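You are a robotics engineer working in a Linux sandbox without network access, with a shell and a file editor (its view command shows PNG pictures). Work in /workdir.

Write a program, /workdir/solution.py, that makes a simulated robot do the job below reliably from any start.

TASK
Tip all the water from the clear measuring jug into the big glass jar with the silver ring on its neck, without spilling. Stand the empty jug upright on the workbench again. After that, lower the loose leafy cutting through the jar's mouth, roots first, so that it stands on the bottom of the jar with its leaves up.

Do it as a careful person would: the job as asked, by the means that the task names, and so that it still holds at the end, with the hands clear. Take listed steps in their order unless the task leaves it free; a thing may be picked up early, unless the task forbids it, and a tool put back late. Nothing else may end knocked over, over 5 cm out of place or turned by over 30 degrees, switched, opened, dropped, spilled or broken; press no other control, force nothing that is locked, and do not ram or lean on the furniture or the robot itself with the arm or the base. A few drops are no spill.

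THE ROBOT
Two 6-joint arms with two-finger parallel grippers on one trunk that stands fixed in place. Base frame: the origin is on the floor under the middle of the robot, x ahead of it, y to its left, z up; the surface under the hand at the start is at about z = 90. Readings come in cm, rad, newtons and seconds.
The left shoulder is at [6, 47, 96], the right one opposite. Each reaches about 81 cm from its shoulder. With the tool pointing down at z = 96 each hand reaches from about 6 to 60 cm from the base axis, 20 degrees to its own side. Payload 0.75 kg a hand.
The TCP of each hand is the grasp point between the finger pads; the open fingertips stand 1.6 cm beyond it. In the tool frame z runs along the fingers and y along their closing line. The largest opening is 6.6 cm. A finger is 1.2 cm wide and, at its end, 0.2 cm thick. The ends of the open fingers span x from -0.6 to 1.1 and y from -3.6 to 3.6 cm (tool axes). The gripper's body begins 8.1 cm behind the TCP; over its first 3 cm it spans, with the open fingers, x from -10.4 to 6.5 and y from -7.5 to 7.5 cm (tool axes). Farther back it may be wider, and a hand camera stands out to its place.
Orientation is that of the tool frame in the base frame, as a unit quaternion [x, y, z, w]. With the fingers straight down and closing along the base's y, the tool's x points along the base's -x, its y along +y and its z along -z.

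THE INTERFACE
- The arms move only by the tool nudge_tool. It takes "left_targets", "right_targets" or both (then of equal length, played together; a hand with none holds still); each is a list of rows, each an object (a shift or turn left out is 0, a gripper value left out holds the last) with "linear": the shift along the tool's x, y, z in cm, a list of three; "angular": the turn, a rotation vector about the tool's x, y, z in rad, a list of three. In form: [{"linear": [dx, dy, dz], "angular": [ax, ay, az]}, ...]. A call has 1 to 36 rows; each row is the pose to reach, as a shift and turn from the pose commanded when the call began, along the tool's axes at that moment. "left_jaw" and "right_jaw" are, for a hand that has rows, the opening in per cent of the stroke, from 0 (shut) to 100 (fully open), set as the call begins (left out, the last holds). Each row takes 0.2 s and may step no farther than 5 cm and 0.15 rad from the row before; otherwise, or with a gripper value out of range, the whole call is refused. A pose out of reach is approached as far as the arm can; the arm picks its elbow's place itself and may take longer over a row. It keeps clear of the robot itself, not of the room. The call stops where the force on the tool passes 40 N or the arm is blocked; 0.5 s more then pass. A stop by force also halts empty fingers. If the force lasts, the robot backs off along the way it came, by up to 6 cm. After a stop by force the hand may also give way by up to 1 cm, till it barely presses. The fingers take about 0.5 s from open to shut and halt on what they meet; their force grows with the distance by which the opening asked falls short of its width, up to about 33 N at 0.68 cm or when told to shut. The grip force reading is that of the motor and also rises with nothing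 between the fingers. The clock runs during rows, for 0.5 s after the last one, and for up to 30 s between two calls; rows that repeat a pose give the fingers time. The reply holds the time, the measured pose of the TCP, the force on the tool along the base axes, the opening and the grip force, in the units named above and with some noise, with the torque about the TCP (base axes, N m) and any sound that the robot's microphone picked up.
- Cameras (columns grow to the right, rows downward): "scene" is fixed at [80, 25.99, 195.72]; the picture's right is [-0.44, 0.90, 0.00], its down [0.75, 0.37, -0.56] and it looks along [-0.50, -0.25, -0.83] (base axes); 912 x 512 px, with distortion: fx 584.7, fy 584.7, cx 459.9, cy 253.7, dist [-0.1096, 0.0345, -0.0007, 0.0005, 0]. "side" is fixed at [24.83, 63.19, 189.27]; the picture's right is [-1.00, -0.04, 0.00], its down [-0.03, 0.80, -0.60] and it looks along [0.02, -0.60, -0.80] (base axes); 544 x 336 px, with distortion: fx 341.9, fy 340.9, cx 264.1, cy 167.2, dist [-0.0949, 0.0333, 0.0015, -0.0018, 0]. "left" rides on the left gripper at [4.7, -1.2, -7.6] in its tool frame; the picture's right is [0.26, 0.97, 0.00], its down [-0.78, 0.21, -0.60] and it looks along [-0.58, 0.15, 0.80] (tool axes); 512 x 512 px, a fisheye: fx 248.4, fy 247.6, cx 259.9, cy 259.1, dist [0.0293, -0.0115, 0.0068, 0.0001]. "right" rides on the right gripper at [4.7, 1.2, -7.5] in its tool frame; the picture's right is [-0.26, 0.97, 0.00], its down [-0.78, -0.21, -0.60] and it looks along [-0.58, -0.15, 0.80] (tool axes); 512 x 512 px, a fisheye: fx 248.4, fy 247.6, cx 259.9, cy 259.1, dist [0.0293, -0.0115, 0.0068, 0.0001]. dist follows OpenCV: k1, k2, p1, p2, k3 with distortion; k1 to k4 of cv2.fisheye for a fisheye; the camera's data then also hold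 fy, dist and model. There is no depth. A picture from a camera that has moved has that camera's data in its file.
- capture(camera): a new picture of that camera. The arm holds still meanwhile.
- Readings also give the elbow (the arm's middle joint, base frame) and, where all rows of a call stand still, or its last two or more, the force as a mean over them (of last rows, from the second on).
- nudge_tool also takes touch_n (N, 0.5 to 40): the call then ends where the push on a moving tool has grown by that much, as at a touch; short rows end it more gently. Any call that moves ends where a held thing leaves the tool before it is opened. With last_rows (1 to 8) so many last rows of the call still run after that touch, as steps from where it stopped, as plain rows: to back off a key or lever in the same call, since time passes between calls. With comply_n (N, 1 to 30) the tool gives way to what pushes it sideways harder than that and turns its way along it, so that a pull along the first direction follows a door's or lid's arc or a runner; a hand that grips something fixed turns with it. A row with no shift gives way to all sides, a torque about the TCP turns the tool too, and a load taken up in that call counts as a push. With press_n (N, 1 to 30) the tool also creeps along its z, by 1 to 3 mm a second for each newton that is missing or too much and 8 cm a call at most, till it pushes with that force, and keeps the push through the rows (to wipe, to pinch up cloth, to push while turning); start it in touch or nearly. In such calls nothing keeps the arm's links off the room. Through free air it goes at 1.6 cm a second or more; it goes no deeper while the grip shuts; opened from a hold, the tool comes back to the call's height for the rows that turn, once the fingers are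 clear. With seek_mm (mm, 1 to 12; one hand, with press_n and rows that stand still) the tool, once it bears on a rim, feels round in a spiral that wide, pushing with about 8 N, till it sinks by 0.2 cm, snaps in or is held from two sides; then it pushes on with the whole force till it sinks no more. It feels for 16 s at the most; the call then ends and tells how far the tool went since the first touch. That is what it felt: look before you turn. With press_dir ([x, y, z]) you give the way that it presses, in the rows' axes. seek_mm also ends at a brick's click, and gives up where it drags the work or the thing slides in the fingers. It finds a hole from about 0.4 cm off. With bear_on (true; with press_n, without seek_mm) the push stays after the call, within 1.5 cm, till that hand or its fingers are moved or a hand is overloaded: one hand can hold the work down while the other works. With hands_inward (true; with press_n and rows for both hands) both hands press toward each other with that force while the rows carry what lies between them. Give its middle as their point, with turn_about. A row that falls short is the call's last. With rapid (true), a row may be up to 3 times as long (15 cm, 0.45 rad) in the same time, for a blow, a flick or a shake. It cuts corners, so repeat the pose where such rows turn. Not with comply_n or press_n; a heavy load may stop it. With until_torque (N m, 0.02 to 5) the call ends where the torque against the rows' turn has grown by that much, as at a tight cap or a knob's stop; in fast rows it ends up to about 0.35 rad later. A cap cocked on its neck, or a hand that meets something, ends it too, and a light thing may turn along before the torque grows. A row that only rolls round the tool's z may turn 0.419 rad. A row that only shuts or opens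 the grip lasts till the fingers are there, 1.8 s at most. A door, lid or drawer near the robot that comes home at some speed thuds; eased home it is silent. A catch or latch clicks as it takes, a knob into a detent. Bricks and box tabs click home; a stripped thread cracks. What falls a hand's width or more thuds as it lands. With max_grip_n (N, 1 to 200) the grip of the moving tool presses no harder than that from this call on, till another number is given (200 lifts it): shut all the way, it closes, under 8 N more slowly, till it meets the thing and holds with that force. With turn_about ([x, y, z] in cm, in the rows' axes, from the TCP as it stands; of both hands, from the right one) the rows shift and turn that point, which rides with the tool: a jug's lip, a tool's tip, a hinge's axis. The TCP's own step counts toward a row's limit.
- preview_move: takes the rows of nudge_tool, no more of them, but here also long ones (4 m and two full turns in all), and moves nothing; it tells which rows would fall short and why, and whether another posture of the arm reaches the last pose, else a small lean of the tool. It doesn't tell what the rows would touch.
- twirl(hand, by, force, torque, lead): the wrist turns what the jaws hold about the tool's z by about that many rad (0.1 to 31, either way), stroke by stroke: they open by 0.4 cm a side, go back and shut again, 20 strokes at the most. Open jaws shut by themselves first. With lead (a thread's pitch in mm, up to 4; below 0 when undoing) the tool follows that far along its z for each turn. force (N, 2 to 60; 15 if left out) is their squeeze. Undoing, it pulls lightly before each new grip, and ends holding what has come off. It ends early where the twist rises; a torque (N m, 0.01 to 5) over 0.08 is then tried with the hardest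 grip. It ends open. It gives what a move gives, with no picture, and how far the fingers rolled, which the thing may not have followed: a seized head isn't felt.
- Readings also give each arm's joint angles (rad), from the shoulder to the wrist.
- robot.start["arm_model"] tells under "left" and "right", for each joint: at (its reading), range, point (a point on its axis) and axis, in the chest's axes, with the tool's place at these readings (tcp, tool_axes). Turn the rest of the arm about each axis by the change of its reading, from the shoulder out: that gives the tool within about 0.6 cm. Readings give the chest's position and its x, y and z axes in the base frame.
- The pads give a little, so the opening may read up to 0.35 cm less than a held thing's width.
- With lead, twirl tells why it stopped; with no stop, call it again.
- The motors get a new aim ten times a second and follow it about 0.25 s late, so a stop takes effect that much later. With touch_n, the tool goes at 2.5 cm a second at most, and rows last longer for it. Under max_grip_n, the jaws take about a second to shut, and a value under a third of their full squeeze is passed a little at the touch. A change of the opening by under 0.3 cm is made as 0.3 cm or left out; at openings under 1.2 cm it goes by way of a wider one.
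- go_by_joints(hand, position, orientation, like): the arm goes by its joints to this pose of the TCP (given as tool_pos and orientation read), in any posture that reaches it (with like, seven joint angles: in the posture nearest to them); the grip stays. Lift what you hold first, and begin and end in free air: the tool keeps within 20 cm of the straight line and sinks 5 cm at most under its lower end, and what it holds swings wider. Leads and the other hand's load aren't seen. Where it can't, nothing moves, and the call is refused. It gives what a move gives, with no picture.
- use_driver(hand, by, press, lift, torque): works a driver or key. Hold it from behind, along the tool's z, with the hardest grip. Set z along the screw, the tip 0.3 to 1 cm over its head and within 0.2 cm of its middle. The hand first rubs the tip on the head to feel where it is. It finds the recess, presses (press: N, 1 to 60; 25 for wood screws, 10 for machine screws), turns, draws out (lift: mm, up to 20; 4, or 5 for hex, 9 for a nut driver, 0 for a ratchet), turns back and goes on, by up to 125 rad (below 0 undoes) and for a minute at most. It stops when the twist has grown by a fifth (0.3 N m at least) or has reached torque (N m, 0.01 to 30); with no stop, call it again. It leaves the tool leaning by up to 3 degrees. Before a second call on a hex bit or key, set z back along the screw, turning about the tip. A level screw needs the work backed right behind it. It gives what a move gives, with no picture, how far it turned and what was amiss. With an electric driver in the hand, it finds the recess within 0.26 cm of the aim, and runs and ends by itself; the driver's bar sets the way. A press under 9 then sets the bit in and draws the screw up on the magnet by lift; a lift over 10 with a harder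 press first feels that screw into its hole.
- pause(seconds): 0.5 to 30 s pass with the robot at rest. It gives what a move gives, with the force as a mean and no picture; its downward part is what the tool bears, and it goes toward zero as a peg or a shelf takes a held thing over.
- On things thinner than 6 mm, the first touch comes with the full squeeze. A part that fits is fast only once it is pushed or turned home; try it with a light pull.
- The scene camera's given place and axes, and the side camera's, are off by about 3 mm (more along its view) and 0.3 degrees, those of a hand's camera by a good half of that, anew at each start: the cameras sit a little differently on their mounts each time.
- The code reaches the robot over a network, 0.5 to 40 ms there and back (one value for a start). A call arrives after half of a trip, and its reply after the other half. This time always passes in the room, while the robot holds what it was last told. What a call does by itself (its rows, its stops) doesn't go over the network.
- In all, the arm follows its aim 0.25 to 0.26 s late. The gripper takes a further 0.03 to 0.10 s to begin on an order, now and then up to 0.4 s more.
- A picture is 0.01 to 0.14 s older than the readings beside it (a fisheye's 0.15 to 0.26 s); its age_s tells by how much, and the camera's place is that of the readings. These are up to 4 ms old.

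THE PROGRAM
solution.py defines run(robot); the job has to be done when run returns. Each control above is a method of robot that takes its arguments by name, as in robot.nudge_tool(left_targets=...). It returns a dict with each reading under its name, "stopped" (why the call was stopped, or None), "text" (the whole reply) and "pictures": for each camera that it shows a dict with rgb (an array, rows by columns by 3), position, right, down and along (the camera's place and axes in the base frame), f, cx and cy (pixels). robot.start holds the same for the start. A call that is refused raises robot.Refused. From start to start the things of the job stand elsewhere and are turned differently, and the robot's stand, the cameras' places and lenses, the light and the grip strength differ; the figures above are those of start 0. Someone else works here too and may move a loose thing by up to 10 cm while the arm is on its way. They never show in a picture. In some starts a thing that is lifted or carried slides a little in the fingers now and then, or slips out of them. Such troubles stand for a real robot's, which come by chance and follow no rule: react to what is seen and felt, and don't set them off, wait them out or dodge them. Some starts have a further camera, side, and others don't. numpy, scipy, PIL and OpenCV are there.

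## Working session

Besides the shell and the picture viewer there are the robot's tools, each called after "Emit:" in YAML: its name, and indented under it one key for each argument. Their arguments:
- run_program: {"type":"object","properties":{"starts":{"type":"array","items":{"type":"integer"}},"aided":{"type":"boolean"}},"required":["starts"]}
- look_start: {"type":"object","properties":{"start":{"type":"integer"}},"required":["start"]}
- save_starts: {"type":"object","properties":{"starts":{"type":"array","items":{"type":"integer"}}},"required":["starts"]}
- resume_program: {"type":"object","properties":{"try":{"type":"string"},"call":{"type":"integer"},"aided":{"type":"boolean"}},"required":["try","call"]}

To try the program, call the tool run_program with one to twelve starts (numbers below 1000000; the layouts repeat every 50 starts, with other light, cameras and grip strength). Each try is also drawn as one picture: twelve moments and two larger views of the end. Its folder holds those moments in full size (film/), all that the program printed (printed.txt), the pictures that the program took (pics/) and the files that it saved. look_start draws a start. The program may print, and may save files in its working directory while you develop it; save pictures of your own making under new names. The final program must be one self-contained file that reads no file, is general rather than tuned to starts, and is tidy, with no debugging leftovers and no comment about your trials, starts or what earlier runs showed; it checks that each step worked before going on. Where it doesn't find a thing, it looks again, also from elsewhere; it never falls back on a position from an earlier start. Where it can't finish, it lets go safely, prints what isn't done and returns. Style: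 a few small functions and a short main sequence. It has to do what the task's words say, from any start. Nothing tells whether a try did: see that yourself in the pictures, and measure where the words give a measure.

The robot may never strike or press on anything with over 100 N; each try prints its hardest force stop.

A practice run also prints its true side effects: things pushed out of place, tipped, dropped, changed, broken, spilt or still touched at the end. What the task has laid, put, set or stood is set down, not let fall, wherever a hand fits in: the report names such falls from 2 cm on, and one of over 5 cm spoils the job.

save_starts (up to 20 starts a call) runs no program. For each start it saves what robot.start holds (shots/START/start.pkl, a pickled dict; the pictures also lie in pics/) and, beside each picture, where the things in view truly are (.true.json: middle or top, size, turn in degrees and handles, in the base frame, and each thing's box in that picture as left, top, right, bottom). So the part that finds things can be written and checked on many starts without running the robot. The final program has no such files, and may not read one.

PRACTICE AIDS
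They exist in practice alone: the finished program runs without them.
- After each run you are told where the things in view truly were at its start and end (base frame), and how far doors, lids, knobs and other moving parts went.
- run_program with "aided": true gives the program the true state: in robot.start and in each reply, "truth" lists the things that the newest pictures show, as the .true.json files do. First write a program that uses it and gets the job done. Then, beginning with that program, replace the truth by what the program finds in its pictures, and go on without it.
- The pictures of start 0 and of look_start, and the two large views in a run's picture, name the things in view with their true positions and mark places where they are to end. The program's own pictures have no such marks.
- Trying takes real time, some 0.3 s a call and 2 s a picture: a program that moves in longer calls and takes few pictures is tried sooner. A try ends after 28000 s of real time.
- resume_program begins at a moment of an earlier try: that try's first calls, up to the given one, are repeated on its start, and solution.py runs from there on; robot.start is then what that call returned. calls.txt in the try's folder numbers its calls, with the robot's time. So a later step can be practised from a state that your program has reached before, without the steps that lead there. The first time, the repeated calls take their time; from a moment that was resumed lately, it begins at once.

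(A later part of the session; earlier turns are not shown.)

Emit:
run_program:
  starts: [63,70,72,73,74,75,77,78]
  aided: true

```text
start 63: the program ran to its end; ended at 372 s after 241 calls; force stops 0; side effects: none; picture: runs/034_start63/film.png
truly, at the start (base frame, cm): measuring jug middle [38.0, 30.2, 97.2], turned 6.0 degrees; big mason jar middle [43.8, 6.5, 98.7], turned -80.0 degrees; workbench top top [63.5, -18.0, 90.0], turned -90.0 degrees; pothos cutting middle [41.0, -23.0, 103.9], turned -47.0 degrees; mason jar top [43.8, 6.5, 90.4], turned -80.0 degrees; bottle opener middle [40.5, 60.4, 90.6], turned -146.0 degrees; pliers middle [56.4, -44.1, 90.8], turned -90.0 degrees; case clip middle [52.8, 62.1, 91.3], turned to -0.0 degrees (shut 0.0, open 90.0); kitchen scale tare button middle [58.9, 31.5, 91.9], slid to -0.0 (shut 0.0, open 0.2); second drone motor middle [56.7, -26.2, 91.9], turned to -0.0 degrees (shut 0.0, open 360.0); sponge middle [63.0, -53.5, 91.6]; 9 mm heat-shrink tube middle [61.2, 57.9, 90.6], turned -90.0 degrees; 9 mm heat-shrink tube middle [61.1, 58.9, 90.6], turned -90.0 degrees; 9 mm heat-shrink tube middle [61.1, 59.9, 90.6], turned -90.0 degrees; 9 mm heat-shrink tube middle [61.2, 60.9, 90.6], turned -90.0 degrees; 9 mm heat-shrink tube middle [61.2, 61.9, 90.6], turned -90.0 degrees
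truly, at the end (base frame, cm): measuring jug middle [37.9, 30.4, 97.2], turned 3.0 degrees; big mason jar middle [43.8, 6.5, 98.7], turned -80.0 degrees; workbench top top [63.5, -18.0, 90.0], turned -90.0 degrees; pothos cutting middle [42.3, 11.0, 104.3], turned -97.0 degrees; mason jar top [43.8, 6.5, 90.4], turned -80.0 degrees; jar ring middle [43.8, 6.5, 106.6], turned -80.0 degrees; bottle opener middle [40.5, 60.4, 90.6], turned -146.0 degrees
truly, parts that move: case clip turns from 0 (shut) to 90 (open) degrees: -0 at the start, -0 to -0 on the way, -0 at the end; kitchen scale tare button slides from 0 (shut) to 2 (open) mm: -0 at the start, -0 to -0 on the way, -0 at the end; second drone motor turns from 0 (shut) to 360 (open) degrees: -0 at the start, -0 to -0 on the way, -0 at the end; second drone motor turns from 0 (shut) to 360 (open) degrees: -0 at the start, -0 to -0 on the way, -0 at the end; second drone motor turns from 0 (shut) to 360 (open) degrees: -0 at the start, -0 to -0 on the way, -0 at the end; second drone motor turns from 0 (shut) to 360 (open) degrees: -0 at the start, -0 to -0 on the way, -0 at the end; fan rotor turns from 0 (shut) to 360 (open) degrees: -0 at the start, -0 to -0 on the way, -0 at the end

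start 70: the program ran to its end; ended at 350 s after 243 calls; force stops 0; side effects: none; picture: runs/034_start70/film.png
truly, at the start (base frame, cm): measuring jug middle [33.6, 33.4, 97.2], turned 100.0 degrees; big mason jar middle [36.8, 6.1, 98.7], turned -151.0 degrees; workbench top top [63.5, -18.0, 90.0], turned -90.0 degrees; pothos cutting middle [43.2, -15.9, 103.9], turned -91.0 degrees; mason jar top [36.8, 6.1, 90.4], turned -151.0 degrees; bottle opener middle [40.5, 60.4, 90.6], turned -146.0 degrees; pliers middle [56.4, -44.1, 90.8], turned -90.0 degrees; case clip middle [52.8, 62.1, 91.3], turned to -0.0 degrees (shut 0.0, open 90.0); kitchen scale tare button middle [58.9, 31.5, 91.9], slid to -0.0 (shut 0.0, open 0.2); second drone motor middle [56.7, -26.2, 91.9], turned to -0.0 degrees (shut 0.0, open 360.0); sponge middle [63.0, -53.5, 91.6]; 9 mm heat-shrink tube middle [61.2, 57.9, 90.6], turned -90.0 degrees; 9 mm heat-shrink tube middle [61.1, 58.9, 90.6], turned -90.0 degrees; 9 mm heat-shrink tube middle [61.1, 59.9, 90.6], turned -90.0 degrees; jar ring middle [36.8, 6.1, 106.6], turned -151.0 degrees; 9 mm heat-shrink tube middle [61.2, 60.9, 90.6], turned -90.0 degrees
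truly, at the end (base frame, cm): measuring jug middle [33.7, 33.6, 97.2], turned 101.0 degrees; big mason jar middle [36.8, 6.1, 98.7], turned -151.0 degrees; workbench top top [63.5, -18.0, 90.0], turned -90.0 degrees; pothos cutting middle [36.2, 11.3, 104.3], turned -101.0 degrees; jar ring middle [36.8, 6.1, 106.6], turned -151.0 degrees
truly, parts that move: case clip turns from 0 (shut) to 90 (open) degrees: -0 at the start, -0 to -0 on the way, -0 at the end; kitchen scale tare button slides from 0 (shut) to 2 (open) mm: -0 at the start, -0 to -0 on the way, -0 at the end; second drone motor turns from 0 (shut) to 360 (open) degrees: -0 at the start, -0 to -0 on the way, -0 at the end; key ring turns from -5 (shut) to 150 (open) degrees: -0.5 at the start, -0.5 to -0.5 on the way, -0.5 at the end; heat-shrink case lid turns from 0 (shut) to 100 (open) degrees: -0 at the start, -0 to -0 on the way, -0 at the end; second drone motor turns from 0 (shut) to 360 (open) degrees: -0 at the start, -0 to -0 on the way, -0 at the end; second drone motor turns from 0 (shut) to 360 (open) degrees: -0 at the start, -0 to -0 on the way, -0 at the end; second drone motor turns from 0 (shut) to 360 (open) degrees: -0 at the start, -0 to -0 on the way, -0 at the end

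start 72: the program ran to its end; ended at 394 s after 246 calls; force stops 0; side effects: none; picture: runs/034_start72/film.png
truly, at the start (base frame, cm): measuring jug middle [48.4, 26.1, 97.2], turned 167.0 degrees; big mason jar middle [38.8, -0.9, 98.7], turned -134.0 degrees; workbench top top [68.5, -18.0, 90.0], turned -90.0 degrees; pothos cutting middle [40.9, -18.8, 103.9], turned 66.0 degrees; mason jar top [38.8, -0.9, 90.4], turned -134.0 degrees; bottle opener middle [45.5, 60.4, 90.6], turned -146.0 degrees; pliers middle [61.4, -44.1, 90.8], turned -90.0 degrees; case clip middle [57.8, 62.1, 91.3], turned to -0.0 degrees (shut 0.0, open 90.0); kitchen scale tare button middle [63.9, 31.5, 91.9], slid to -0.0 (shut 0.0, open 0.2); second drone motor middle [61.7, -26.2, 91.9], turned to -0.0 degrees (shut 0.0, open 360.0)
truly, at the end (base frame, cm): measuring jug middle [48.6, 26.4, 97.2], turned 168.0 degrees; big mason jar middle [38.8, -0.9, 98.7], turned -134.0 degrees; workbench top top [68.5, -18.0, 90.0], turned -90.0 degrees; pothos cutting middle [43.5, -1.2, 104.3], turned 158.0 degrees; mason jar top [38.8, -0.9, 90.4], turned -134.0 degrees; jar ring middle [38.8, -0.9, 106.6], turned -134.0 degrees
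truly, parts that move: case clip turns from 0 (shut) to 90 (open) degrees: -0 at the start, -0 to -0 on the way, -0 at the end; kitchen scale tare button slides from 0 (shut) to 2 (open) mm: -0 at the start, -0 to -0 on the way, -0 at the end; second drone motor turns from 0 (shut) to 360 (open) degrees: -0 at the start, -0 to -0 on the way, -0 at the end; key ring turns from -5 (shut) to 150 (open) degrees: -0.5 at the start, -0.5 to -0.5 on the way, -0.5 at the end; second drone motor turns from 0 (shut) to 360 (open) degrees: -0 at the start, -0 to -0 on the way, -0 at the end; second drone motor turns from 0 (shut) to 360 (open) degrees: -0 at the start, -0 to -0 on the way, -0 at the end

start 73: the program ran to its end; ended at 351 s after 239 calls; force stops 0; side effects: none; picture: runs/034_start73/film.png
truly, at the start (base frame, cm): measuring jug middle [36.9, 15.6, 97.2], turned 13.0 degrees; big mason jar middle [30.8, -0.5, 98.7], turned 4.0 degrees; workbench top top [58.5, -18.0, 90.0], turned -90.0 degrees; pothos cutting middle [33.9, -28.6, 103.9], turned 142.0 degrees; mason jar top [30.8, -0.5, 90.4], turned 4.0 degrees; bottle opener middle [35.5, 60.4, 90.6], turned -146.0 degrees; key ring middle [38.7, 62.5, 90.3], turned to -0.5 degrees (shut -5.0, open 150.0); pliers middle [51.4, -44.1, 90.8], turned -90.0 degrees; case clip middle [47.8, 62.1, 91.3], turned to -0.0 degrees (shut 0.0, open 90.0); sponge middle [58.0, -53.5, 91.6]; 9 mm heat-shrink tube middle [56.2, 57.9, 90.6], turned -90.0 degrees; 9 mm heat-shrink tube middle [56.1, 58.9, 90.6], turned -90.0 degrees; second drone motor middle [51.7, -26.2, 91.9], turned to -0.0 degrees (shut 0.0, open 360.0); 9 mm heat-shrink tube middle [56.1, 59.9, 90.6], turned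 -90.0 degrees; 9 mm heat-shrink tube middle [56.2, 60.9, 90.6], turned -90.0 degrees; 9 mm heat-shrink tube middle [56.2, 61.9, 90.6], turned -90.0 degrees
truly, at the end (base frame, cm): measuring jug middle [37.2, 15.0, 97.2], turned 15.0 degrees; big mason jar middle [30.8, -0.5, 98.7], turned 4.0 degrees; workbench top top [58.5, -18.0, 90.0], turned -90.0 degrees; pothos cutting middle [35.1, 2.0, 104.3], turned -178.0 degrees; mason jar top [30.8, -0.5, 90.4], turned 4.0 degrees; jar ring middle [30.8, -0.5, 106.6], turned 4.0 degrees; bottle opener middle [35.5, 60.4, 90.6], turned -146.0 degrees; pliers middle [51.4, -44.1, 90.8], turned -90.0 degrees; second drone motor middle [51.7, -26.2, 91.9], turned to -0.0 degrees (shut 0.0, open 360.0)
truly, parts that move: key ring turns from -5 (shut) to 150 (open) degrees: -0.5 at the start, -0.5 to -0.5 on the way, -0.5 at the end; case clip turns from 0 (shut) to 90 (open) degrees: -0 at the start, -0 to -0 on the way, -0 at the end; second drone motor turns from 0 (shut) to 360 (open) degrees: -0 at the start, -0 to -0 on the way, -0 at the end; kitchen scale tare button slides from 0 (shut) to 2 (open) mm: -0 at the start, -0 to -0 on the way, -0 at the end; second drone motor turns from 0 (shut) to 360 (open) degrees: -0 at the start, -0 to -0 on the way, -0 at the end; second drone motor turns from 0 (shut) to 360 (open) degrees: -0 at the start, -0 to -0 on the way, -0 at the end; second drone motor turns from 0 (shut) to 360 (open) degrees: -0 at the start, -0 to -0 on the way, -0 at the end

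start 74: the program ran to its end; ended at 347 s after 240 calls; force stops 0; side effects: none; picture: runs/034_start74/film.png
truly, at the start (base frame, cm): measuring jug middle [33.0, 33.7, 97.2], turned 100.0 degrees; big mason jar middle [38.9, 7.6, 98.7], turned -4.0 degrees; workbench top top [63.5, -18.0, 90.0], turned -90.0 degrees; pothos cutting middle [36.9, -23.6, 103.9], turned -148.0 degrees; mason jar top [38.9, 7.6, 90.4], turned -4.0 degrees; bottle opener middle [40.5, 60.4, 90.6], turned -146.0 degrees; pliers middle [56.4, -44.1, 90.8], turned -90.0 degrees; case clip middle [52.8, 62.1, 91.3], turned to -0.0 degrees (shut 0.0, open 90.0); 4 mm heat-shrink tube middle [55.7, 65.2, 90.7], turned -90.0 degrees; 4 mm heat-shrink tube middle [56.2, 64.8, 90.7], turned -90.0 degrees; kitchen scale tare button middle [58.9, 31.5, 91.9], slid to -0.0 (shut 0.0, open 0.2); 4 mm heat-shrink tube middle [56.1, 66.4, 90.7], turned -89.0 degrees; 4 mm heat-shrink tube middle [55.9, 66.8, 90.7], turned -89.0 degrees; second drone motor middle [56.7, -26.2, 91.9], turned to -0.0 degrees (shut 0.0, open 360.0); 4 mm heat-shrink tube middle [56.1, 67.2, 90.7], turned -89.0 degrees; sponge middle [63.0, -53.5, 91.6]
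truly, at the end (base frame, cm): measuring jug middle [33.3, 33.2, 97.2], turned 100.0 degrees; big mason jar middle [38.9, 7.6, 98.7], turned -4.0 degrees; workbench top top [63.5, -18.0, 90.0], turned -90.0 degrees; pothos cutting middle [40.4, 11.8, 104.3], turned -132.0 degrees; jar ring middle [38.9, 7.6, 106.6], turned -4.0 degrees; bottle opener middle [40.5, 60.4, 90.6], turned -146.0 degrees
truly, parts that move: case clip turns from 0 (shut) to 90 (open) degrees: -0 at the start, -0 to -0 on the way, -0 at the end; kitchen scale tare button slides from 0 (shut) to 2 (open) mm: -0 at the start, -0 to -0 on the way, -0 at the end; second drone motor turns from 0 (shut) to 360 (open) degrees: -0 at the start, -0 to -0 on the way, -0 at the end; key ring turns from -5 (shut) to 150 (open) degrees: -0.5 at the start, -0.5 to -0.5 on the way, -0.5 at the end; second drone motor turns from 0 (shut) to 360 (open) degrees: -0 at the start, -0 to -0 on the way, -0 at the end; second drone motor turns from 0 (shut) to 360 (open) degrees: -0 at the start, -0 to -0 on the way, -0 at the end

start 75: the program ran to its end; ended at 379 s after 255 calls; force stops 0; side effects: none; picture: runs/034_start75/film.png
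truly, at the start (base frame, cm): measuring jug middle [37.6, 16.9, 97.2], turned 92.0 degrees; big mason jar middle [31.9, 0.2, 98.7], turned 176.0 degrees; workbench top top [58.5, -18.0, 90.0], turned -90.0 degrees; pothos cutting middle [28.8, -27.7, 103.9], turned 61.0 degrees; mason jar top [31.9, 0.2, 90.4], turned 176.0 degrees; bottle opener middle [35.5, 60.4, 90.6], turned -146.0 degrees; key ring middle [38.7, 62.5, 90.3], turned to -0.5 degrees (shut -5.0, open 150.0); pliers middle [51.4, -44.1, 90.8], turned -90.0 degrees; case clip middle [47.8, 62.1, 91.3], turned to -0.0 degrees (shut 0.0, open 90.0); kitchen scale tare button middle [53.9, 31.5, 91.9], slid to -0.0 (shut 0.0, open 0.2); sponge middle [58.0, -53.5, 91.6]; 9 mm heat-shrink tube middle [56.2, 57.9, 90.6], turned -90.0 degrees; 9 mm heat-shrink tube middle [56.1, 58.9, 90.6], turned -90.0 degrees; 9 mm heat-shrink tube middle [56.1, 59.9, 90.6], turned -90.0 degrees; second drone motor middle [51.7, -26.2, 91.9], turned to -0.0 degrees (shut 0.0, open 360.0); 9 mm heat-shrink tube middle [56.2, 60.9, 90.6], turned -90.0 degrees
truly, at the end (base frame, cm): measuring jug middle [37.4, 16.2, 97.2], turned 92.0 degrees; big mason jar middle [31.9, 0.2, 98.7], turned 176.0 degrees; workbench top top [58.5, -18.0, 90.0], turned -90.0 degrees; pothos cutting middle [35.3, -3.6, 104.3], turned 112.0 degrees; mason jar top [31.9, 0.2, 90.4], turned 176.0 degrees; jar ring middle [31.9, 0.2, 106.6], turned 176.0 degrees; bottle opener middle [35.5, 60.4, 90.6], turned -146.0 degrees; pliers middle [51.4, -44.1, 90.8], turned -90.0 degrees; second drone motor middle [51.7, -26.2, 91.9], turned to -0.0 degrees (shut 0.0, open 360.0)
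truly, parts that move: key ring turns from -5 (shut) to 150 (open) degrees: -0.5 at the start, -0.5 to -0.5 on the way, -0.5 at the end; case clip turns from 0 (shut) to 90 (open) degrees: -0 at the start, -0 to -0 on the way, -0 at the end; kitchen scale tare button slides from 0 (shut) to 2 (open) mm: -0 at the start, -0 to -0 on the way, -0 at the end; second drone motor turns from 0 (shut) to 360 (open) degrees: -0 at the start, -0 to -0 on the way, -0 at the end; second drone motor turns from 0 (shut) to 360 (open) degrees: -0 at the start, -0 to -0 on the way, -0 at the end; second drone motor turns from 0 (shut) to 360 (open) degrees: -0 at the start, -0 to -0 on the way, -0 at the end

start 77: the program ran to its end; ended at 376 s after 247 calls; force stops 0; side effects: none; picture: runs/034_start77/film.png
truly, at the start (base frame, cm): measuring jug middle [38.3, 29.2, 97.2], turned -150.0 degrees; big mason jar middle [30.7, 1.3, 98.7], turned -4.0 degrees; workbench top top [58.5, -18.0, 90.0], turned -90.0 degrees; pothos cutting middle [40.3, -13.5, 103.9], turned 176.0 degrees; mason jar top [30.7, 1.3, 90.4], turned -4.0 degrees; bottle opener middle [35.5, 60.4, 90.6], turned -146.0 degrees; pliers middle [51.4, -44.1, 90.8], turned -90.0 degrees; case clip middle [47.8, 62.1, 91.3], turned to -0.0 degrees (shut 0.0, open 90.0); 4 mm heat-shrink tube middle [50.8, 57.6, 90.7], turned -90.0 degrees; 4 mm heat-shrink tube middle [51.1, 58.5, 90.7], turned -90.0 degrees; 4 mm heat-shrink tube middle [51.0, 59.7, 90.7], turned -90.0 degrees; 4 mm heat-shrink tube middle [50.9, 60.1, 90.7], turned -89.0 degrees; 4 mm heat-shrink tube middle [50.8, 60.5, 90.7], turned -90.0 degrees; 4 mm heat-shrink tube middle [51.0, 61.8, 90.7], turned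 -89.0 degrees; 4 mm heat-shrink tube middle [50.8, 62.2, 90.7], turned -89.0 degrees; 4 mm heat-shrink tube middle [51.1, 63.0, 90.7], turned -90.0 degrees
truly, at the end (base frame, cm): measuring jug middle [38.7, 29.1, 97.2], turned -148.0 degrees; big mason jar middle [30.7, 1.3, 98.7], turned -4.0 degrees; workbench top top [58.5, -18.0, 90.0], turned -90.0 degrees; pothos cutting middle [34.4, 4.4, 104.3], turned -163.0 degrees; mason jar top [30.7, 1.3, 90.4], turned -4.0 degrees; jar ring middle [30.7, 1.3, 106.6], turned -4.0 degrees; pliers middle [51.4, -44.1, 90.8], turned -90.0 degrees; second drone motor middle [51.7, -26.2, 91.9], turned to -0.0 degrees (shut 0.0, open 360.0)
truly, parts that move: case clip turns from 0 (shut) to 90 (open) degrees: -0 at the start, -0 to -0 on the way, -0 at the end; second drone motor turns from 0 (shut) to 360 (open) degrees: -0 at the start, -0 to -0 on the way, -0 at the end; kitchen scale tare button slides from 0 (shut) to 2 (open) mm: -0 at the start, -0 to -0 on the way, -0 at the end; key ring turns from -5 (shut) to 150 (open) degrees: -0.5 at the start, -0.5 to -0.5 on the way, -0.5 at the end; second drone motor turns from 0 (shut) to 360 (open) degrees: -0 at the start, -0 to -0 on the way, -0 at the end; second drone motor turns from 0 (shut) to 360 (open) degrees: -0 at the start, -0 to -0 on the way, -0 at the end

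start 78: the program ran to its end; ended at 382 s after 242 calls; force stops 0; side effects: none; picture: runs/034_start78/film.png
truly, at the start (base frame, cm): measuring jug middle [36.7, 35.9, 97.2], turned -48.0 degrees; big mason jar middle [37.4, 4.8, 98.7], turned -125.0 degrees; workbench top top [58.5, -18.0, 90.0], turned -90.0 degrees; pothos cutting middle [38.0, -18.5, 103.9], turned 121.0 degrees; mason jar top [37.4, 4.8, 90.4], turned -125.0 degrees; bottle opener middle [35.5, 60.4, 90.6], turned -146.0 degrees; key ring middle [38.7, 62.5, 90.3], turned to -0.5 degrees (shut -5.0, open 150.0); pliers middle [51.4, -44.1, 90.8], turned -90.0 degrees; case clip middle [47.8, 62.1, 91.3], turned to -0.0 degrees (shut 0.0, open 90.0); kitchen scale tare button middle [53.9, 31.5, 91.9], slid to -0.0 (shut 0.0, open 0.2); sponge middle [58.0, -53.5, 91.6]; 9 mm heat-shrink tube middle [56.2, 57.9, 90.6], turned -90.0 degrees; 9 mm heat-shrink tube middle [56.1, 58.9, 90.6], turned -90.0 degrees; second drone motor middle [51.7, -26.2, 91.9], turned to -0.0 degrees (shut 0.0, open 360.0); 9 mm heat-shrink tube middle [56.1, 59.9, 90.6], turned -90.0 degrees; 9 mm heat-shrink tube middle [56.2, 60.9, 90.6], turned -90.0 degrees
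truly, at the end (base frame, cm): measuring jug middle [36.9, 35.8, 97.2], turned -47.0 degrees; big mason jar middle [37.4, 4.8, 98.7], turned -125.0 degrees; workbench top top [58.5, -18.0, 90.0], turned -90.0 degrees; pothos cutting middle [41.3, 2.1, 104.3], turned 116.0 degrees; mason jar top [37.4, 4.8, 90.4], turned -125.0 degrees; jar ring middle [37.4, 4.8, 106.6], turned -125.0 degrees; bottle opener middle [35.5, 60.4, 90.6], turned -146.0 degrees; pliers middle [51.4, -44.1, 90.8], turned -90.0 degrees; second drone motor middle [51.7, -26.2, 91.9], turned to -0.0 degrees (shut 0.0, open 360.0)
truly, parts that move: key ring turns from -5 (shut) to 150 (open) degrees: -0.5 at the start, -0.5 to -0.5 on the way, -0.5 at the end; case clip turns from 0 (shut) to 90 (open) degrees: -0 at the start, -0 to -0 on the way, -0 at the end; kitchen scale tare button slides from 0 (shut) to 2 (open) mm: -0 at the start, -0 to -0 on the way, -0 at the end; second drone motor turns from 0 (shut) to 360 (open) degrees: -0 at the start, -0 to -0 on the way, -0 at the end; second drone motor turns from 0 (shut) to 360 (open) degrees: -0 at the start, -0 to -0 on the way, -0 at the end; second drone motor turns from 0 (shut) to 360 (open) degrees: -0 at the start, -0 to -0 on the way, -0 at the end
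```

```bash
cd /workdir; cat /tmp/c2 | tail -30; ls; wc -l src/*; cat mk.sh
```

```text
n1i slow 4 157
   carry 48 mean [ 0.04 -0.   -0.18] rms [0.18 0.23 0.28] [('32/67', 0.7), ('32/67', 0.7), ('25/50', 0.5)] [('32/66', 0.7), ('25/57', 0.6), ('25/57', 0.5)]
   mouth 64 mean [ 0.06 -0.01 -0.19] rms [0.14 0.13 0.3 ] [('25/76', 0.5), ('25/76', 0.4), ('25/57', 0.4)] [('32/63', 0.7), ('32/63', 0.6), ('25/63', 0.6)]
   in 45 mean [ 0.07 -0.02 -0.21] rms [0.15 0.15 0.26] [('25/63', 0.5), ('25/57', 0.5), ('25/57', 0.4)] [('25/57', 0.6), ('25/57', 0.6), ('25/63', 0.5)]
__pycache__
crop.py
dev
mk.sh
pics
runs
shots
solution.py
src
src_v1
src_v2
src_v3
src_v4
src_v5
src_v6
src_v7
src_v8
start0
tab.py
   88 src/a_geometry.py
  116 src/b_things.py
  212 src/c_vision.py
   82 src/d_kinematics.py
   97 src/e_arm.py
  119 src/f_scene.py
  196 src/g_plan.py
  305 src/h_steps.py
 1215 total
#!/bin/bash
# mk.sh [0|1|final]
cd /workdir
if [ "$1" = final ]; then cat src/*.py > solution.py; else (cat src/*.py; echo "CHEAT=$1; MODE='$2'"; cat dev/h.py) > solution.py; fi
python -m py_compile solution.py && wc -l solution.py
```

```bash
cd /workdir; cat src/a_geometry.py src/b_things.py src/c_vision.py
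```

```text
"""Pour the jug into the jar, stand the jug down again, then stand the cutting in the jar.

Things are found by fitting line models to the pictures. Grasps and paths are chosen with a
model of the arm. Units are cm and rad; a pose is a 4 x 4 matrix in the base frame.
"""
from collections import namedtuple
from itertools import product

import cv2
import numpy as np
from numpy.linalg import inv, norm
from scipy import ndimage
from scipy.interpolate import CubicSpline
from scipy.optimize import least_squares
from scipy.spatial.transform import Rotation

DEG = np.pi / 180
BENCH = 90.0


class Trouble(Exception):
    """A step could not be done."""


# ---------------------------------------------------------------- poses

def shift(x=0.0, y=0.0, z=0.0):
    offset = np.stack(np.broadcast_arrays(x, y, z), -1)
    pose = np.tile(np.eye(4), offset.shape[:-1] + (1, 1))
    pose[..., :3, 3] = offset
    return pose


def turn(axis, angle):
    i, j = {"x": (1, 2), "y": (2, 0), "z": (0, 1)}[axis]
    pose = np.tile(np.eye(4), np.shape(angle) + (1, 1))
    pose[..., i, i] = pose[..., j, j] = np.cos(angle)
    pose[..., j, i] = np.sin(angle)
    pose[..., i, j] = -np.sin(angle)
    return pose


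def from_vector(vector):
    """The pose for a shift and a rotation vector."""
    vector = np.asarray(vector, float)
    pose = shift(*vector[..., :3].T)
    pose[..., :3, :3] = Rotation.from_rotvec(vector[..., 3:]).as_matrix()
    return pose


def to_vector(pose):
    return np.concatenate([pose[..., :3, 3], Rotation.from_matrix(pose[..., :3, :3]).as_rotvec()], -1)


def place(pose, points):
    """Points (n x 3) moved by one pose or by each of several."""
    return points @ np.swapaxes(pose[..., :3, :3], -1, -2) + pose[..., None, :3, 3]


def wrap(angle):
    return (angle + np.pi) % (2 * np.pi) - np.pi


def heading(pose):
    return np.arctan2(pose[1, 0], pose[0, 0])


def lean(pose):
    return np.arccos(np.clip(pose[2, 2], -1, 1))


def standing(x, y, yaw=0.0):
    return shift(x, y, BENCH) @ turn("z", yaw)


def upright(pose):
    return standing(*pose[:2, 3], heading(pose))


def line(start, end, count):
    """Poses evenly spaced from start to end."""
    return start @ from_vector(np.linspace(0, 1, count)[:, None] * to_vector(inv(start) @ end))


def grid(*axes):
    return [a.ravel() for a in np.meshgrid(*axes, indexing="ij")]


# ---------------------------------------------------------------- the things

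def curve(knots, spacing):
    knots = np.array(knots, float)
    run = np.r_[0, np.cumsum(norm(np.diff(knots, axis=0), axis=1))]
    return CubicSpline(run, knots, bc_type="natural")(np.linspace(0, run[-1], int(run[-1] / spacing) + 1))


def circle(radius, z, count, span=np.pi):
    angle = np.linspace(-span, span, count, endpoint=False) + span / count
    radius = radius(abs(angle)) if callable(radius) else radius
    return np.c_[radius * np.cos(angle), radius * np.sin(angle), np.full(count, z)]


def blob(centre, radius):
    """A round patch, as three short wide lines that cross."""
    return [(centre + np.outer([-0.15, 0.15], radius * axis), radius) for axis in np.eye(3)]


class Lines:
    """Lines, given as (points, half width), that stand out in one channel by about `contrast`. Edges have no width."""

    def __init__(self, channel, contrast, *lines):
        self.channel, self.contrast = channel, contrast
        self.points = np.vstack([points for points, _ in lines])
        steps = np.vstack([np.gradient(points, axis=0) for points, _ in lines])
        self.ahead = self.points + 0.2 * steps / norm(steps, axis=1)[:, None]
        self.radius = np.concatenate([np.full(len(points), radius) for points, radius in lines])


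class Thing:
    """`lines` give its pose, `core` its place at any yaw, `patches` confirm it, `balls` are its bulk.

    `outline` gives finer lines for an eye at a known place in the thing's frame.
    `play` is how far it may shift and turn in the fingers, by its own axes.
    `plain` is the least support that a right fit has in the picture of the hand that holds it.
    A `heavy` thing keeps shut fingers apart and is felt when it is set down.
    """

    def __init__(self, name, lines, core, patches, balls, yaws, outline=None, play=None, plain=0.7, heavy=False):
        self.name, self.lines, self.core, self.patches, self.yaws = name, lines, core, patches, yaws
        self.outline, self.play, self.plain, self.heavy = outline or (lambda eye: lines), np.array(play), plain, heavy
        self.balls = np.vstack([np.c_[np.atleast_2d(p), np.full(len(np.atleast_2d(p)), r)] for p, r in balls])


def wall_radius(z):
    return 4.85 + 0.075 * z


def rod_edges(points, radii, eye):
    across = np.cross(np.gradient(points, axis=0), points - eye)
    across *= norm(across * radii, axis=1, keepdims=True) / np.sum(across ** 2, 1, keepdims=True)
    return (points + across, 0), (points - across, 0)


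def jug_outline(eye):
    """The rim, the two sides, the near half of the foot and the handle."""
    facing = np.arctan2(eye[1], eye[0])
    spread = np.arccos(np.clip(wall_radius(eye[2]) / np.hypot(*eye[:2]), -0.9, 0.9))
    heights = np.linspace(1, 11.5, 22)
    side = np.c_[wall_radius(heights), 0 * heights, heights]
    sides = [(place(pose, side), 0) for pose in turn("z", facing + np.array([-spread, spread]))]
    foot = place(turn("z", facing + np.pi * (eye[2] < 0)), circle(4.7, 0.1, 30, spread if eye[2] > 0 else np.pi - spread))
    return Lines("grey", 0.06, *rod_edges(circle(rim_radius, JUG_HEIGHT, 48), 0.22, eye), *sides, (foot, 0),
                 *rod_edges(HANDLE, [0.52, 1.05, 0.52], eye))


def jar_outline(eye):
    """The flat top of the ring, which looks narrower where it is seen at a slant."""
    ring = circle(3.97, JAR_HEIGHT, 48)
    across = np.cross(np.gradient(ring, axis=0), ring - eye)
    return Lines("grey", 0.2, (ring, 0.36 * norm(across[:, :2], axis=1) / norm(across, axis=1)))


def rim_radius(angle):
    """The jug's rim, by the angle from its handle; the spout lies opposite."""
    return np.interp(angle / DEG, [120, 135, 147, 155, 162, 168, 174, 180],
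                     [5.86, 5.9, 6.01, 6.25, 6.57, 6.9, 7.05, 7.08])


JUG_HEIGHT, JAR_HEIGHT, JAR_FLOOR = 14.45, 17.4, 0.4
LIP = np.array([-7.05, 0.0, JUG_HEIGHT])
HANDLE = curve([[6.3, 0, 13.7], [7.3, 0, 13.7], [8.4, 0, 13.4], [9.25, 0, 12.6], [9.62, 0, 11.3], [9.55, 0, 9],
                [9.42, 0, 6], [9.3, 0, 3.5]], 0.45)
HANDLE_TOP = curve([[6.6, 0, 13.6], [7.6, 0, 13.55], [8.7, 0, 13.2]], 0.3)
STEMS = [
    [[0.21, 0.45, 2.5], [0.66, 0.32, 7], [0.82, -0.05, 12], [0.39, -0.32, 17], [-0.06, -0.63, 21], [-0.29, -0.8, 23.5]],
    [[0.89, 0.05, 2.5], [0.89, 0.07, 7.3], [0.33, 0.31, 11.9], [-0.66, -0.61, 16.35], [-2.05, -1.49, 19.15],
     [-4.11, -3.17, 23.1]],
    [[-0.57, -0.07, 2.5], [-0.5, -0.04, 7], [-0.78, -0.46, 12], [-1.74, -1.2, 16], [-3.06, -1.71, 18.2],
     [-4.48, -2.07, 19.26], [-7.98, -2.57, 20.2], [-12.18, -3.21, 21.2]]]
LEAVES = np.array([[0.1, -0.8, 25.3], [-5.8, -5.4, 25.3]])
ALL_YAWS = np.arange(0, 360, 6) * DEG

JUG = Thing("jug",
            Lines("grey", 0.06, (circle(rim_radius, JUG_HEIGHT, 90), 0.1), (HANDLE_TOP, 1.0)),
            Lines("grey", 0.06, (circle(5.9, JUG_HEIGHT, 36), 0.1)),
            Lines("grey", 0.1, (HANDLE_TOP, 1.0), *blob([0, 0, 1.5], 5.0)),
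            [(circle(3.8, 12.6, 10), 2.3), (circle(3.2, 7.5, 8), 2.4), (circle(2.8, 2.0, 8), 2.2),
             ([-6, 0, 13.6], 1.2), (curve([[8, 0, 13], [9.5, 0, 11], [9.4, 0, 4]], 2.2), 1.3)],
            ALL_YAWS, jug_outline, play=[0.2, 0.3, 0.3] + [3 * DEG] * 3, plain=0.42, heavy=True)
JAR = Thing("jar",
            Lines("grey", 0.3, (circle(3.97, JAR_HEIGHT, 48), 0.36)),
            Lines("grey", 0.3, (circle(3.97, JAR_HEIGHT, 24), 0.36)),
            Lines("green", 0.03, *blob([0, 0, 1.5], 5.0)),
            [(circle(3.3, 16.3, 12), 1.2), (circle(2.5, 12.5, 8), 2.5), ([[0, 0, 8], [0, 0, 4]], 5.0)], [0.0], jar_outline)
CUTTING = Thing("cutting",
                Lines("green", 0.05, *[(curve(stem, 0.6), 0.2) for stem in STEMS]),
                Lines("green", 0.05, (curve([[0.2, 0.15, 4], [0.1, -0.05, 13]], 0.7), 0.8), *blob([0, 0, 2], 3.0)),
                Lines("green", 0.08, *blob([0, 0, 2], 3.0), *blob(LEAVES[0], 1.8), *blob(LEAVES[1], 2.8)),
                [([0, 0, 2], 3.0), (curve([[0, 0, 6], [0.2, -0.05, 13], [-0.1, -0.55, 22]], 2.5), 1.2),
                 (curve(STEMS[1][3:], 2), 0.6), (curve(STEMS[2][3:], 1.8), 0.6),
                 (LEAVES[0], 2.0), (LEAVES[1], 2.9)],
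                ALL_YAWS, play=[0.25, 0.25, 0.9, 3 * DEG, 3 * DEG, 6 * DEG])


# ---------------------------------------------------------------- seeing

class Frame:
    """A pose that a fit may correct: parent, pivot, a correction within `doubt`, then offset."""

    def __init__(self, pivot, doubt, parent=None, offset=np.eye(4)):
        self.pivot, self.doubt, self.parent, self.offset = pivot, np.array(doubt), parent, offset
        self.error = np.zeros(6)

    def chain(self):
        return [self] + (self.parent.chain() if self.parent else [])

    def pose(self, errors=None):
        error = errors[self] if errors else self.error
        own = self.pivot @ from_vector(error * self.doubt) @ self.offset
        return self.parent.pose(errors) @ own if self.parent else own


def camera_pose(picture):
    axes = Rotation.from_matrix(np.array([picture[k] for k in ("right", "down", "along")], float).T)
    return from_vector(np.r_[picture["position"], axes.as_rotvec()])


def unhidden(eye, points, balls):
    """Which points no ball hides from the eye."""
    balls = balls[norm(balls[:, :3] - eye, axis=1) > balls[:, 3] + 0.5]
    distance = norm(points - eye, axis=1)[:, None]
    along = (points - eye) / distance @ (balls[:, :3] - eye).T
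    hit = np.sum((balls[:, :3] - eye) ** 2, 1) - along ** 2 < (0.9 * balls[:, 3]) ** 2
    return ~np.any(hit & (along > 0) & (along < distance), 1)


class View:
    """A picture and its camera's frame; `balls` are the robot's parts, which hide what lies behind them."""

    def __init__(self, picture, frame, balls):
        self.frame, self.size = frame, np.array(picture["rgb"].shape[1::-1])
        self.focal = np.array([picture["f"], picture.get("fy", picture["f"])])
        self.centre = np.array([picture["cx"], picture["cy"]])
        self.dist = np.r_[picture.get("dist", []), np.zeros(5)]
        self.fisheye = picture.get("model") == "fisheye"
        self.balls = place_balls(inv(frame.pose()), balls)
        rgb = cv2.GaussianBlur(picture["rgb"].astype(np.float32), (0, 0), 0.8 if self.fisheye else 0.65)
        grey = rgb.mean(2)
        green = (rgb[..., 1] - (rgb[..., 0] + rgb[..., 2]) / 2) / (cv2.blur(grey, (7, 7)) + 25)
        grey = np.log(grey + 15)
        self.maps = {"grey": grey, "green": green, "slope": 2 * np.dstack(np.gradient(grey)[::-1])}

    def pixels(self, points):
        """The pixels of points given in the camera's frame."""
        k, x, y, z = self.dist, points[..., 0], points[..., 1], points[..., 2]
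        if self.fisheye:
            off = np.hypot(x, y) + 1e-9
            angle = np.arctan2(off, z)
            scale = angle * np.polyval([k[3], k[2], k[1], k[0], 1], angle ** 2) / off
            u, v = x * scale, y * scale
        else:
            x, y = x / z, y / z
            r2 = x * x + y * y
            scale = np.polyval([k[4], k[1], k[0], 1], r2)
            u = x * scale + 2 * k[2] * x * y + k[3] * (r2 + 2 * x * x)
            v = y * scale + 2 * k[3] * x * y + k[2] * (r2 + 2 * y * y)
        return np.stack([u, v], -1) * self.focal + self.centre

    def sees(self, points):
        """Which points, given in the camera's frame, lie in the picture and are not hidden."""
        pixel, distance = self.pixels(points), norm(points, axis=-1)
        inside = np.all((pixel > 4) & (pixel < self.size - 5), -1) & (points[:, 2] > 0.52 * distance)
        return inside & unhidden(np.zeros(3), points, self.balls)

    def trace(self, lines, local):
        """Pixels, normals and half widths of lines at poses given in the camera's frame."""
        points = place(local, lines.points)
        pixel = self.pixels(points)
        step = self.pixels(place(local, lines.ahead)) - pixel
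        normal = step[..., ::-1] * [1, -1] / (norm(step, axis=-1, keepdims=True) + 1e-9)
        return pixel, normal, lines.radius * self.focal[0] / norm(points, axis=-1)

    def ridge(self, lines, pixel, normal, width, flanks=(1, -1)):
        """How a band of that half width stands out from both its sides, or an edge of none; 1 is a plain line."""
        def at(offset, channel=lines.channel):
            where = (pixel + normal * offset[..., None]).astype(np.float32)
            return cv2.remap(self.maps[channel], where, None, cv2.INTER_LINEAR, borderMode=cv2.BORDER_REPLICATE)
        if not width.any():
            slope = at(width, "slope").view(np.complex64)[..., 0] * (normal @ [1, -1j])
            return (abs(slope.real) - abs(slope.imag)) / lines.contrast
        middle, flank = (at(0.6 * width) + at(-0.6 * width) + at(0 * width)) / 3, 1.15 * width + 1.7
        return (middle - np.maximum(at(flanks[0] * flank), at(flanks[1] * flank))) / lines.contrast

    def support(self, lines, poses):
        """For each pose, the share of the lines that the picture bears out."""
        parts = np.array_split(inv(self.frame.pose()) @ poses, len(poses) // 3000 + 1)
        return np.concatenate([np.clip(self.ridge(lines, *self.trace(lines, p)), -0.4, 1).mean(1) for p in parts])


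def free_flanks(pixel, normal, width):
    """How many flank widths off, to either side of each band, no other band lies."""
    steps = np.outer([1, -1], [1, 1.6, 2.2, 2.8, 3.4])
    apart = (pixel + (steps[..., None] * (1.15 * width + 1.7))[..., None] * normal)[..., None, :] - pixel
    across = np.sum(apart * normal, -1)
    covered = np.any((abs(across) < width + 1.2) & (np.sum(apart ** 2, -1) - across ** 2 < (1.7 * width) ** 2), -1)
    return np.take_along_axis(steps, covered.argmin(1), 1)


def likeness(thing, view, poses):
    return 0.7 * view.support(thing.lines, poses) + 0.3 * view.support(thing.patches, poses)


def candidates(thing, view):
    """The likeliest poses in one picture of a thing that stands on the bench."""
    xs, ys = np.arange(16, 70, 0.3), np.arange(-60, 60, 0.3)
    spots = standing(*grid(xs, ys))
    shown = view.sees(place(inv(view.frame.pose()), spots[:, :3, 3] + thing.core.points.mean(0)))
    if not shown.any():
        return []
    score = np.full(len(spots), -1.0)
    score[shown] = view.support(thing.core, spots[shown])
    score = score.reshape(len(xs), len(ys))
    peaks = np.argwhere(score == ndimage.maximum_filter(score, 9))
    near, best = np.arange(-0.9, 1, 0.225), []
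    for i, j in peaks[np.argsort(-score[tuple(peaks.T)])[:6]]:
        poses = standing(*grid(xs[i] + near, ys[j] + near, thing.yaws))
        like = likeness(thing, view, poses)
        best.append((like.max(), poses[like.argmax()]))
    return [pose for _, pose in sorted(best, key=lambda pair: -pair[0])[:2]]


class Sight:
    """One thing in one view, with the marks where the picture has its lines."""

    def __init__(self, view, thing, frame):
        self.view, self.frame = view, frame
        self.lines = thing.outline(inv(self.local())[:3, 3])
        self.marks, self.support, self.shown = None, 0.0, 0.0

    def local(self, errors=None):
        return inv(self.view.frame.pose(errors)) @ self.frame.pose(errors)

    def slopes(self, frames):
        """The lines' pixels, and how they move with each error of the frames."""
        steps = 1e-3 * np.eye(6 * len(frames) + 1)[:, 1:]
        errors = {frame: frame.error + steps[:, 6 * i:6 * i + 6] for i, frame in enumerate(frames)}
        pixel = self.view.pixels(place(self.local(errors), self.lines.points))
        return pixel[0], np.moveaxis(pixel[1:] - pixel[0], 0, -1) / 1e-3

    def match(self, frames, spread):
        """Look round the lines for the best match that errors of covariance `spread` allow."""
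        points, ahead = place(self.local(), self.lines.points), place(self.local(), self.lines.ahead)
        shown = self.view.sees(points) & (norm(np.cross(ahead, points), axis=1) > 0.07 * norm(points, axis=1))
        self.marks, self.support, self.shown = None, 0.0, shown.mean()
        if shown.sum() < 12:
            return
        pixel, normal, width = (part[shown] for part in self.view.trace(self.lines, self.local()))
        sways = self.slopes(frames)[1][shown] @ np.linalg.cholesky(spread)
        sways = sways @ np.linalg.svd(np.vstack(sways), False)[2][:6].T
        reach = int(np.clip(3 * norm(sways, axis=2).max(), 10, 56))
        offsets = np.transpose(grid(*[np.arange(-reach, reach + 1)] * 2))
        flanks = free_flanks(pixel, normal, width)
        ridges = np.clip(self.view.ridge(self.lines, pixel + offsets[:, None], normal, width, flanks), 0, 1)
        best, chance = best_sway(ridges.reshape(2 * reach + 1, 2 * reach + 1, -1).astype(np.float32), sways)
        near = pixel + sways @ best + np.linspace(-1, 1, 7)[:, None, None] * normal * (1.2 + width[:, None] / 4)
        profile = self.view.ridge(self.lines, near, normal, width, flanks)
        weight = np.clip(profile.max(0), 0, 1)
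        self.support = (weight.mean() - chance) / (1.001 - chance)
        if self.support > 0.42:
            self.marks = shown, near[profile.argmax(0), np.arange(len(pixel))], normal, weight / (1 + width / 4)

    def equations(self, frames):
        """Weighted rows and right-hand sides that pull the lines onto their marks; the edges of clear things weigh less."""
        shown, marks, normal, weight = self.marks
        pixel, slopes = self.slopes(frames)
        miss = np.sum((marks - pixel[shown]) * normal, -1)
        weight = weight / np.sqrt(1 + np.minimum(miss * weight, 4 * np.median(abs(miss)) + 3) ** 2)
        weight *= 1 if self.lines.radius.any() else 0.35
        return np.einsum("nik,ni,n->nk", slopes[shown], normal, weight), miss * weight


def best_sway(ridges, sways):
    """The mix of sways that lays the lines on the highest ridges round them, and the score of mere chance."""
    rng, middle, each = np.random.default_rng(0), len(ridges) // 2, np.arange(len(sways))
    size = norm(sways, axis=(0, 1)) / np.sqrt(len(sways))
    tried = 1.3 * rng.standard_normal((int(min(60 * np.prod(1 + size / 1.5), 16000)), len(size)))
    for slack in 3, 2, 1, 0:
        wide = cv2.dilate(ridges, np.ones((2 * slack + 1, 2 * slack + 1)))
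        column, row = np.clip(np.rint(tried @ sways.transpose(1, 2, 0)).astype(int) + middle, 0, 2 * middle)
        top = tried[np.argsort(0.003 * np.sum(tried ** 2, 1) - wide[column, row, each].mean(1))[:60]]
        jitter = np.linspace(0, 1, 40)[:, None, None] * np.minimum(0.7 * slack / size, 0.7)
        tried = np.vstack(top + jitter * rng.standard_normal((40,) + top.shape))
    return top[0], cv2.dilate(ridges, np.ones((2, 2))).mean()


def fit(sights):
    """Correct the frames of cameras and things together, till the things' lines lie on the pictures."""
    frames = list(dict.fromkeys(f for s in sights for f in s.view.frame.chain() + s.frame.chain()))

    def system(chosen):
        parts = [sight.equations(frames) for sight in chosen if sight.marks]
        rows = np.vstack([np.eye(6 * len(frames))] + [rows for rows, _ in parts])
        sides = np.concatenate([-frame.error for frame in frames] + [sides for _, sides in parts])
        return rows.T @ rows, rows.T @ sides

    for sight in sights:
        sight.match(frames, np.eye(6 * len(frames)))
        sight.marks = None
    sights = sorted((s for s in sights if s.support > 0.3), key=lambda s: (1 - s.support) / s.shown)
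    for scale, sight in product((1, 0.3), sights):
        sight.match(frames, scale ** 2 * inv(system([s for s in sights if s is not sight])[0]))
        for _ in range(3):
            for frame, step in zip(frames, np.linalg.solve(*system(sights)).reshape(-1, 6)):
                frame.error = frame.error + step
```

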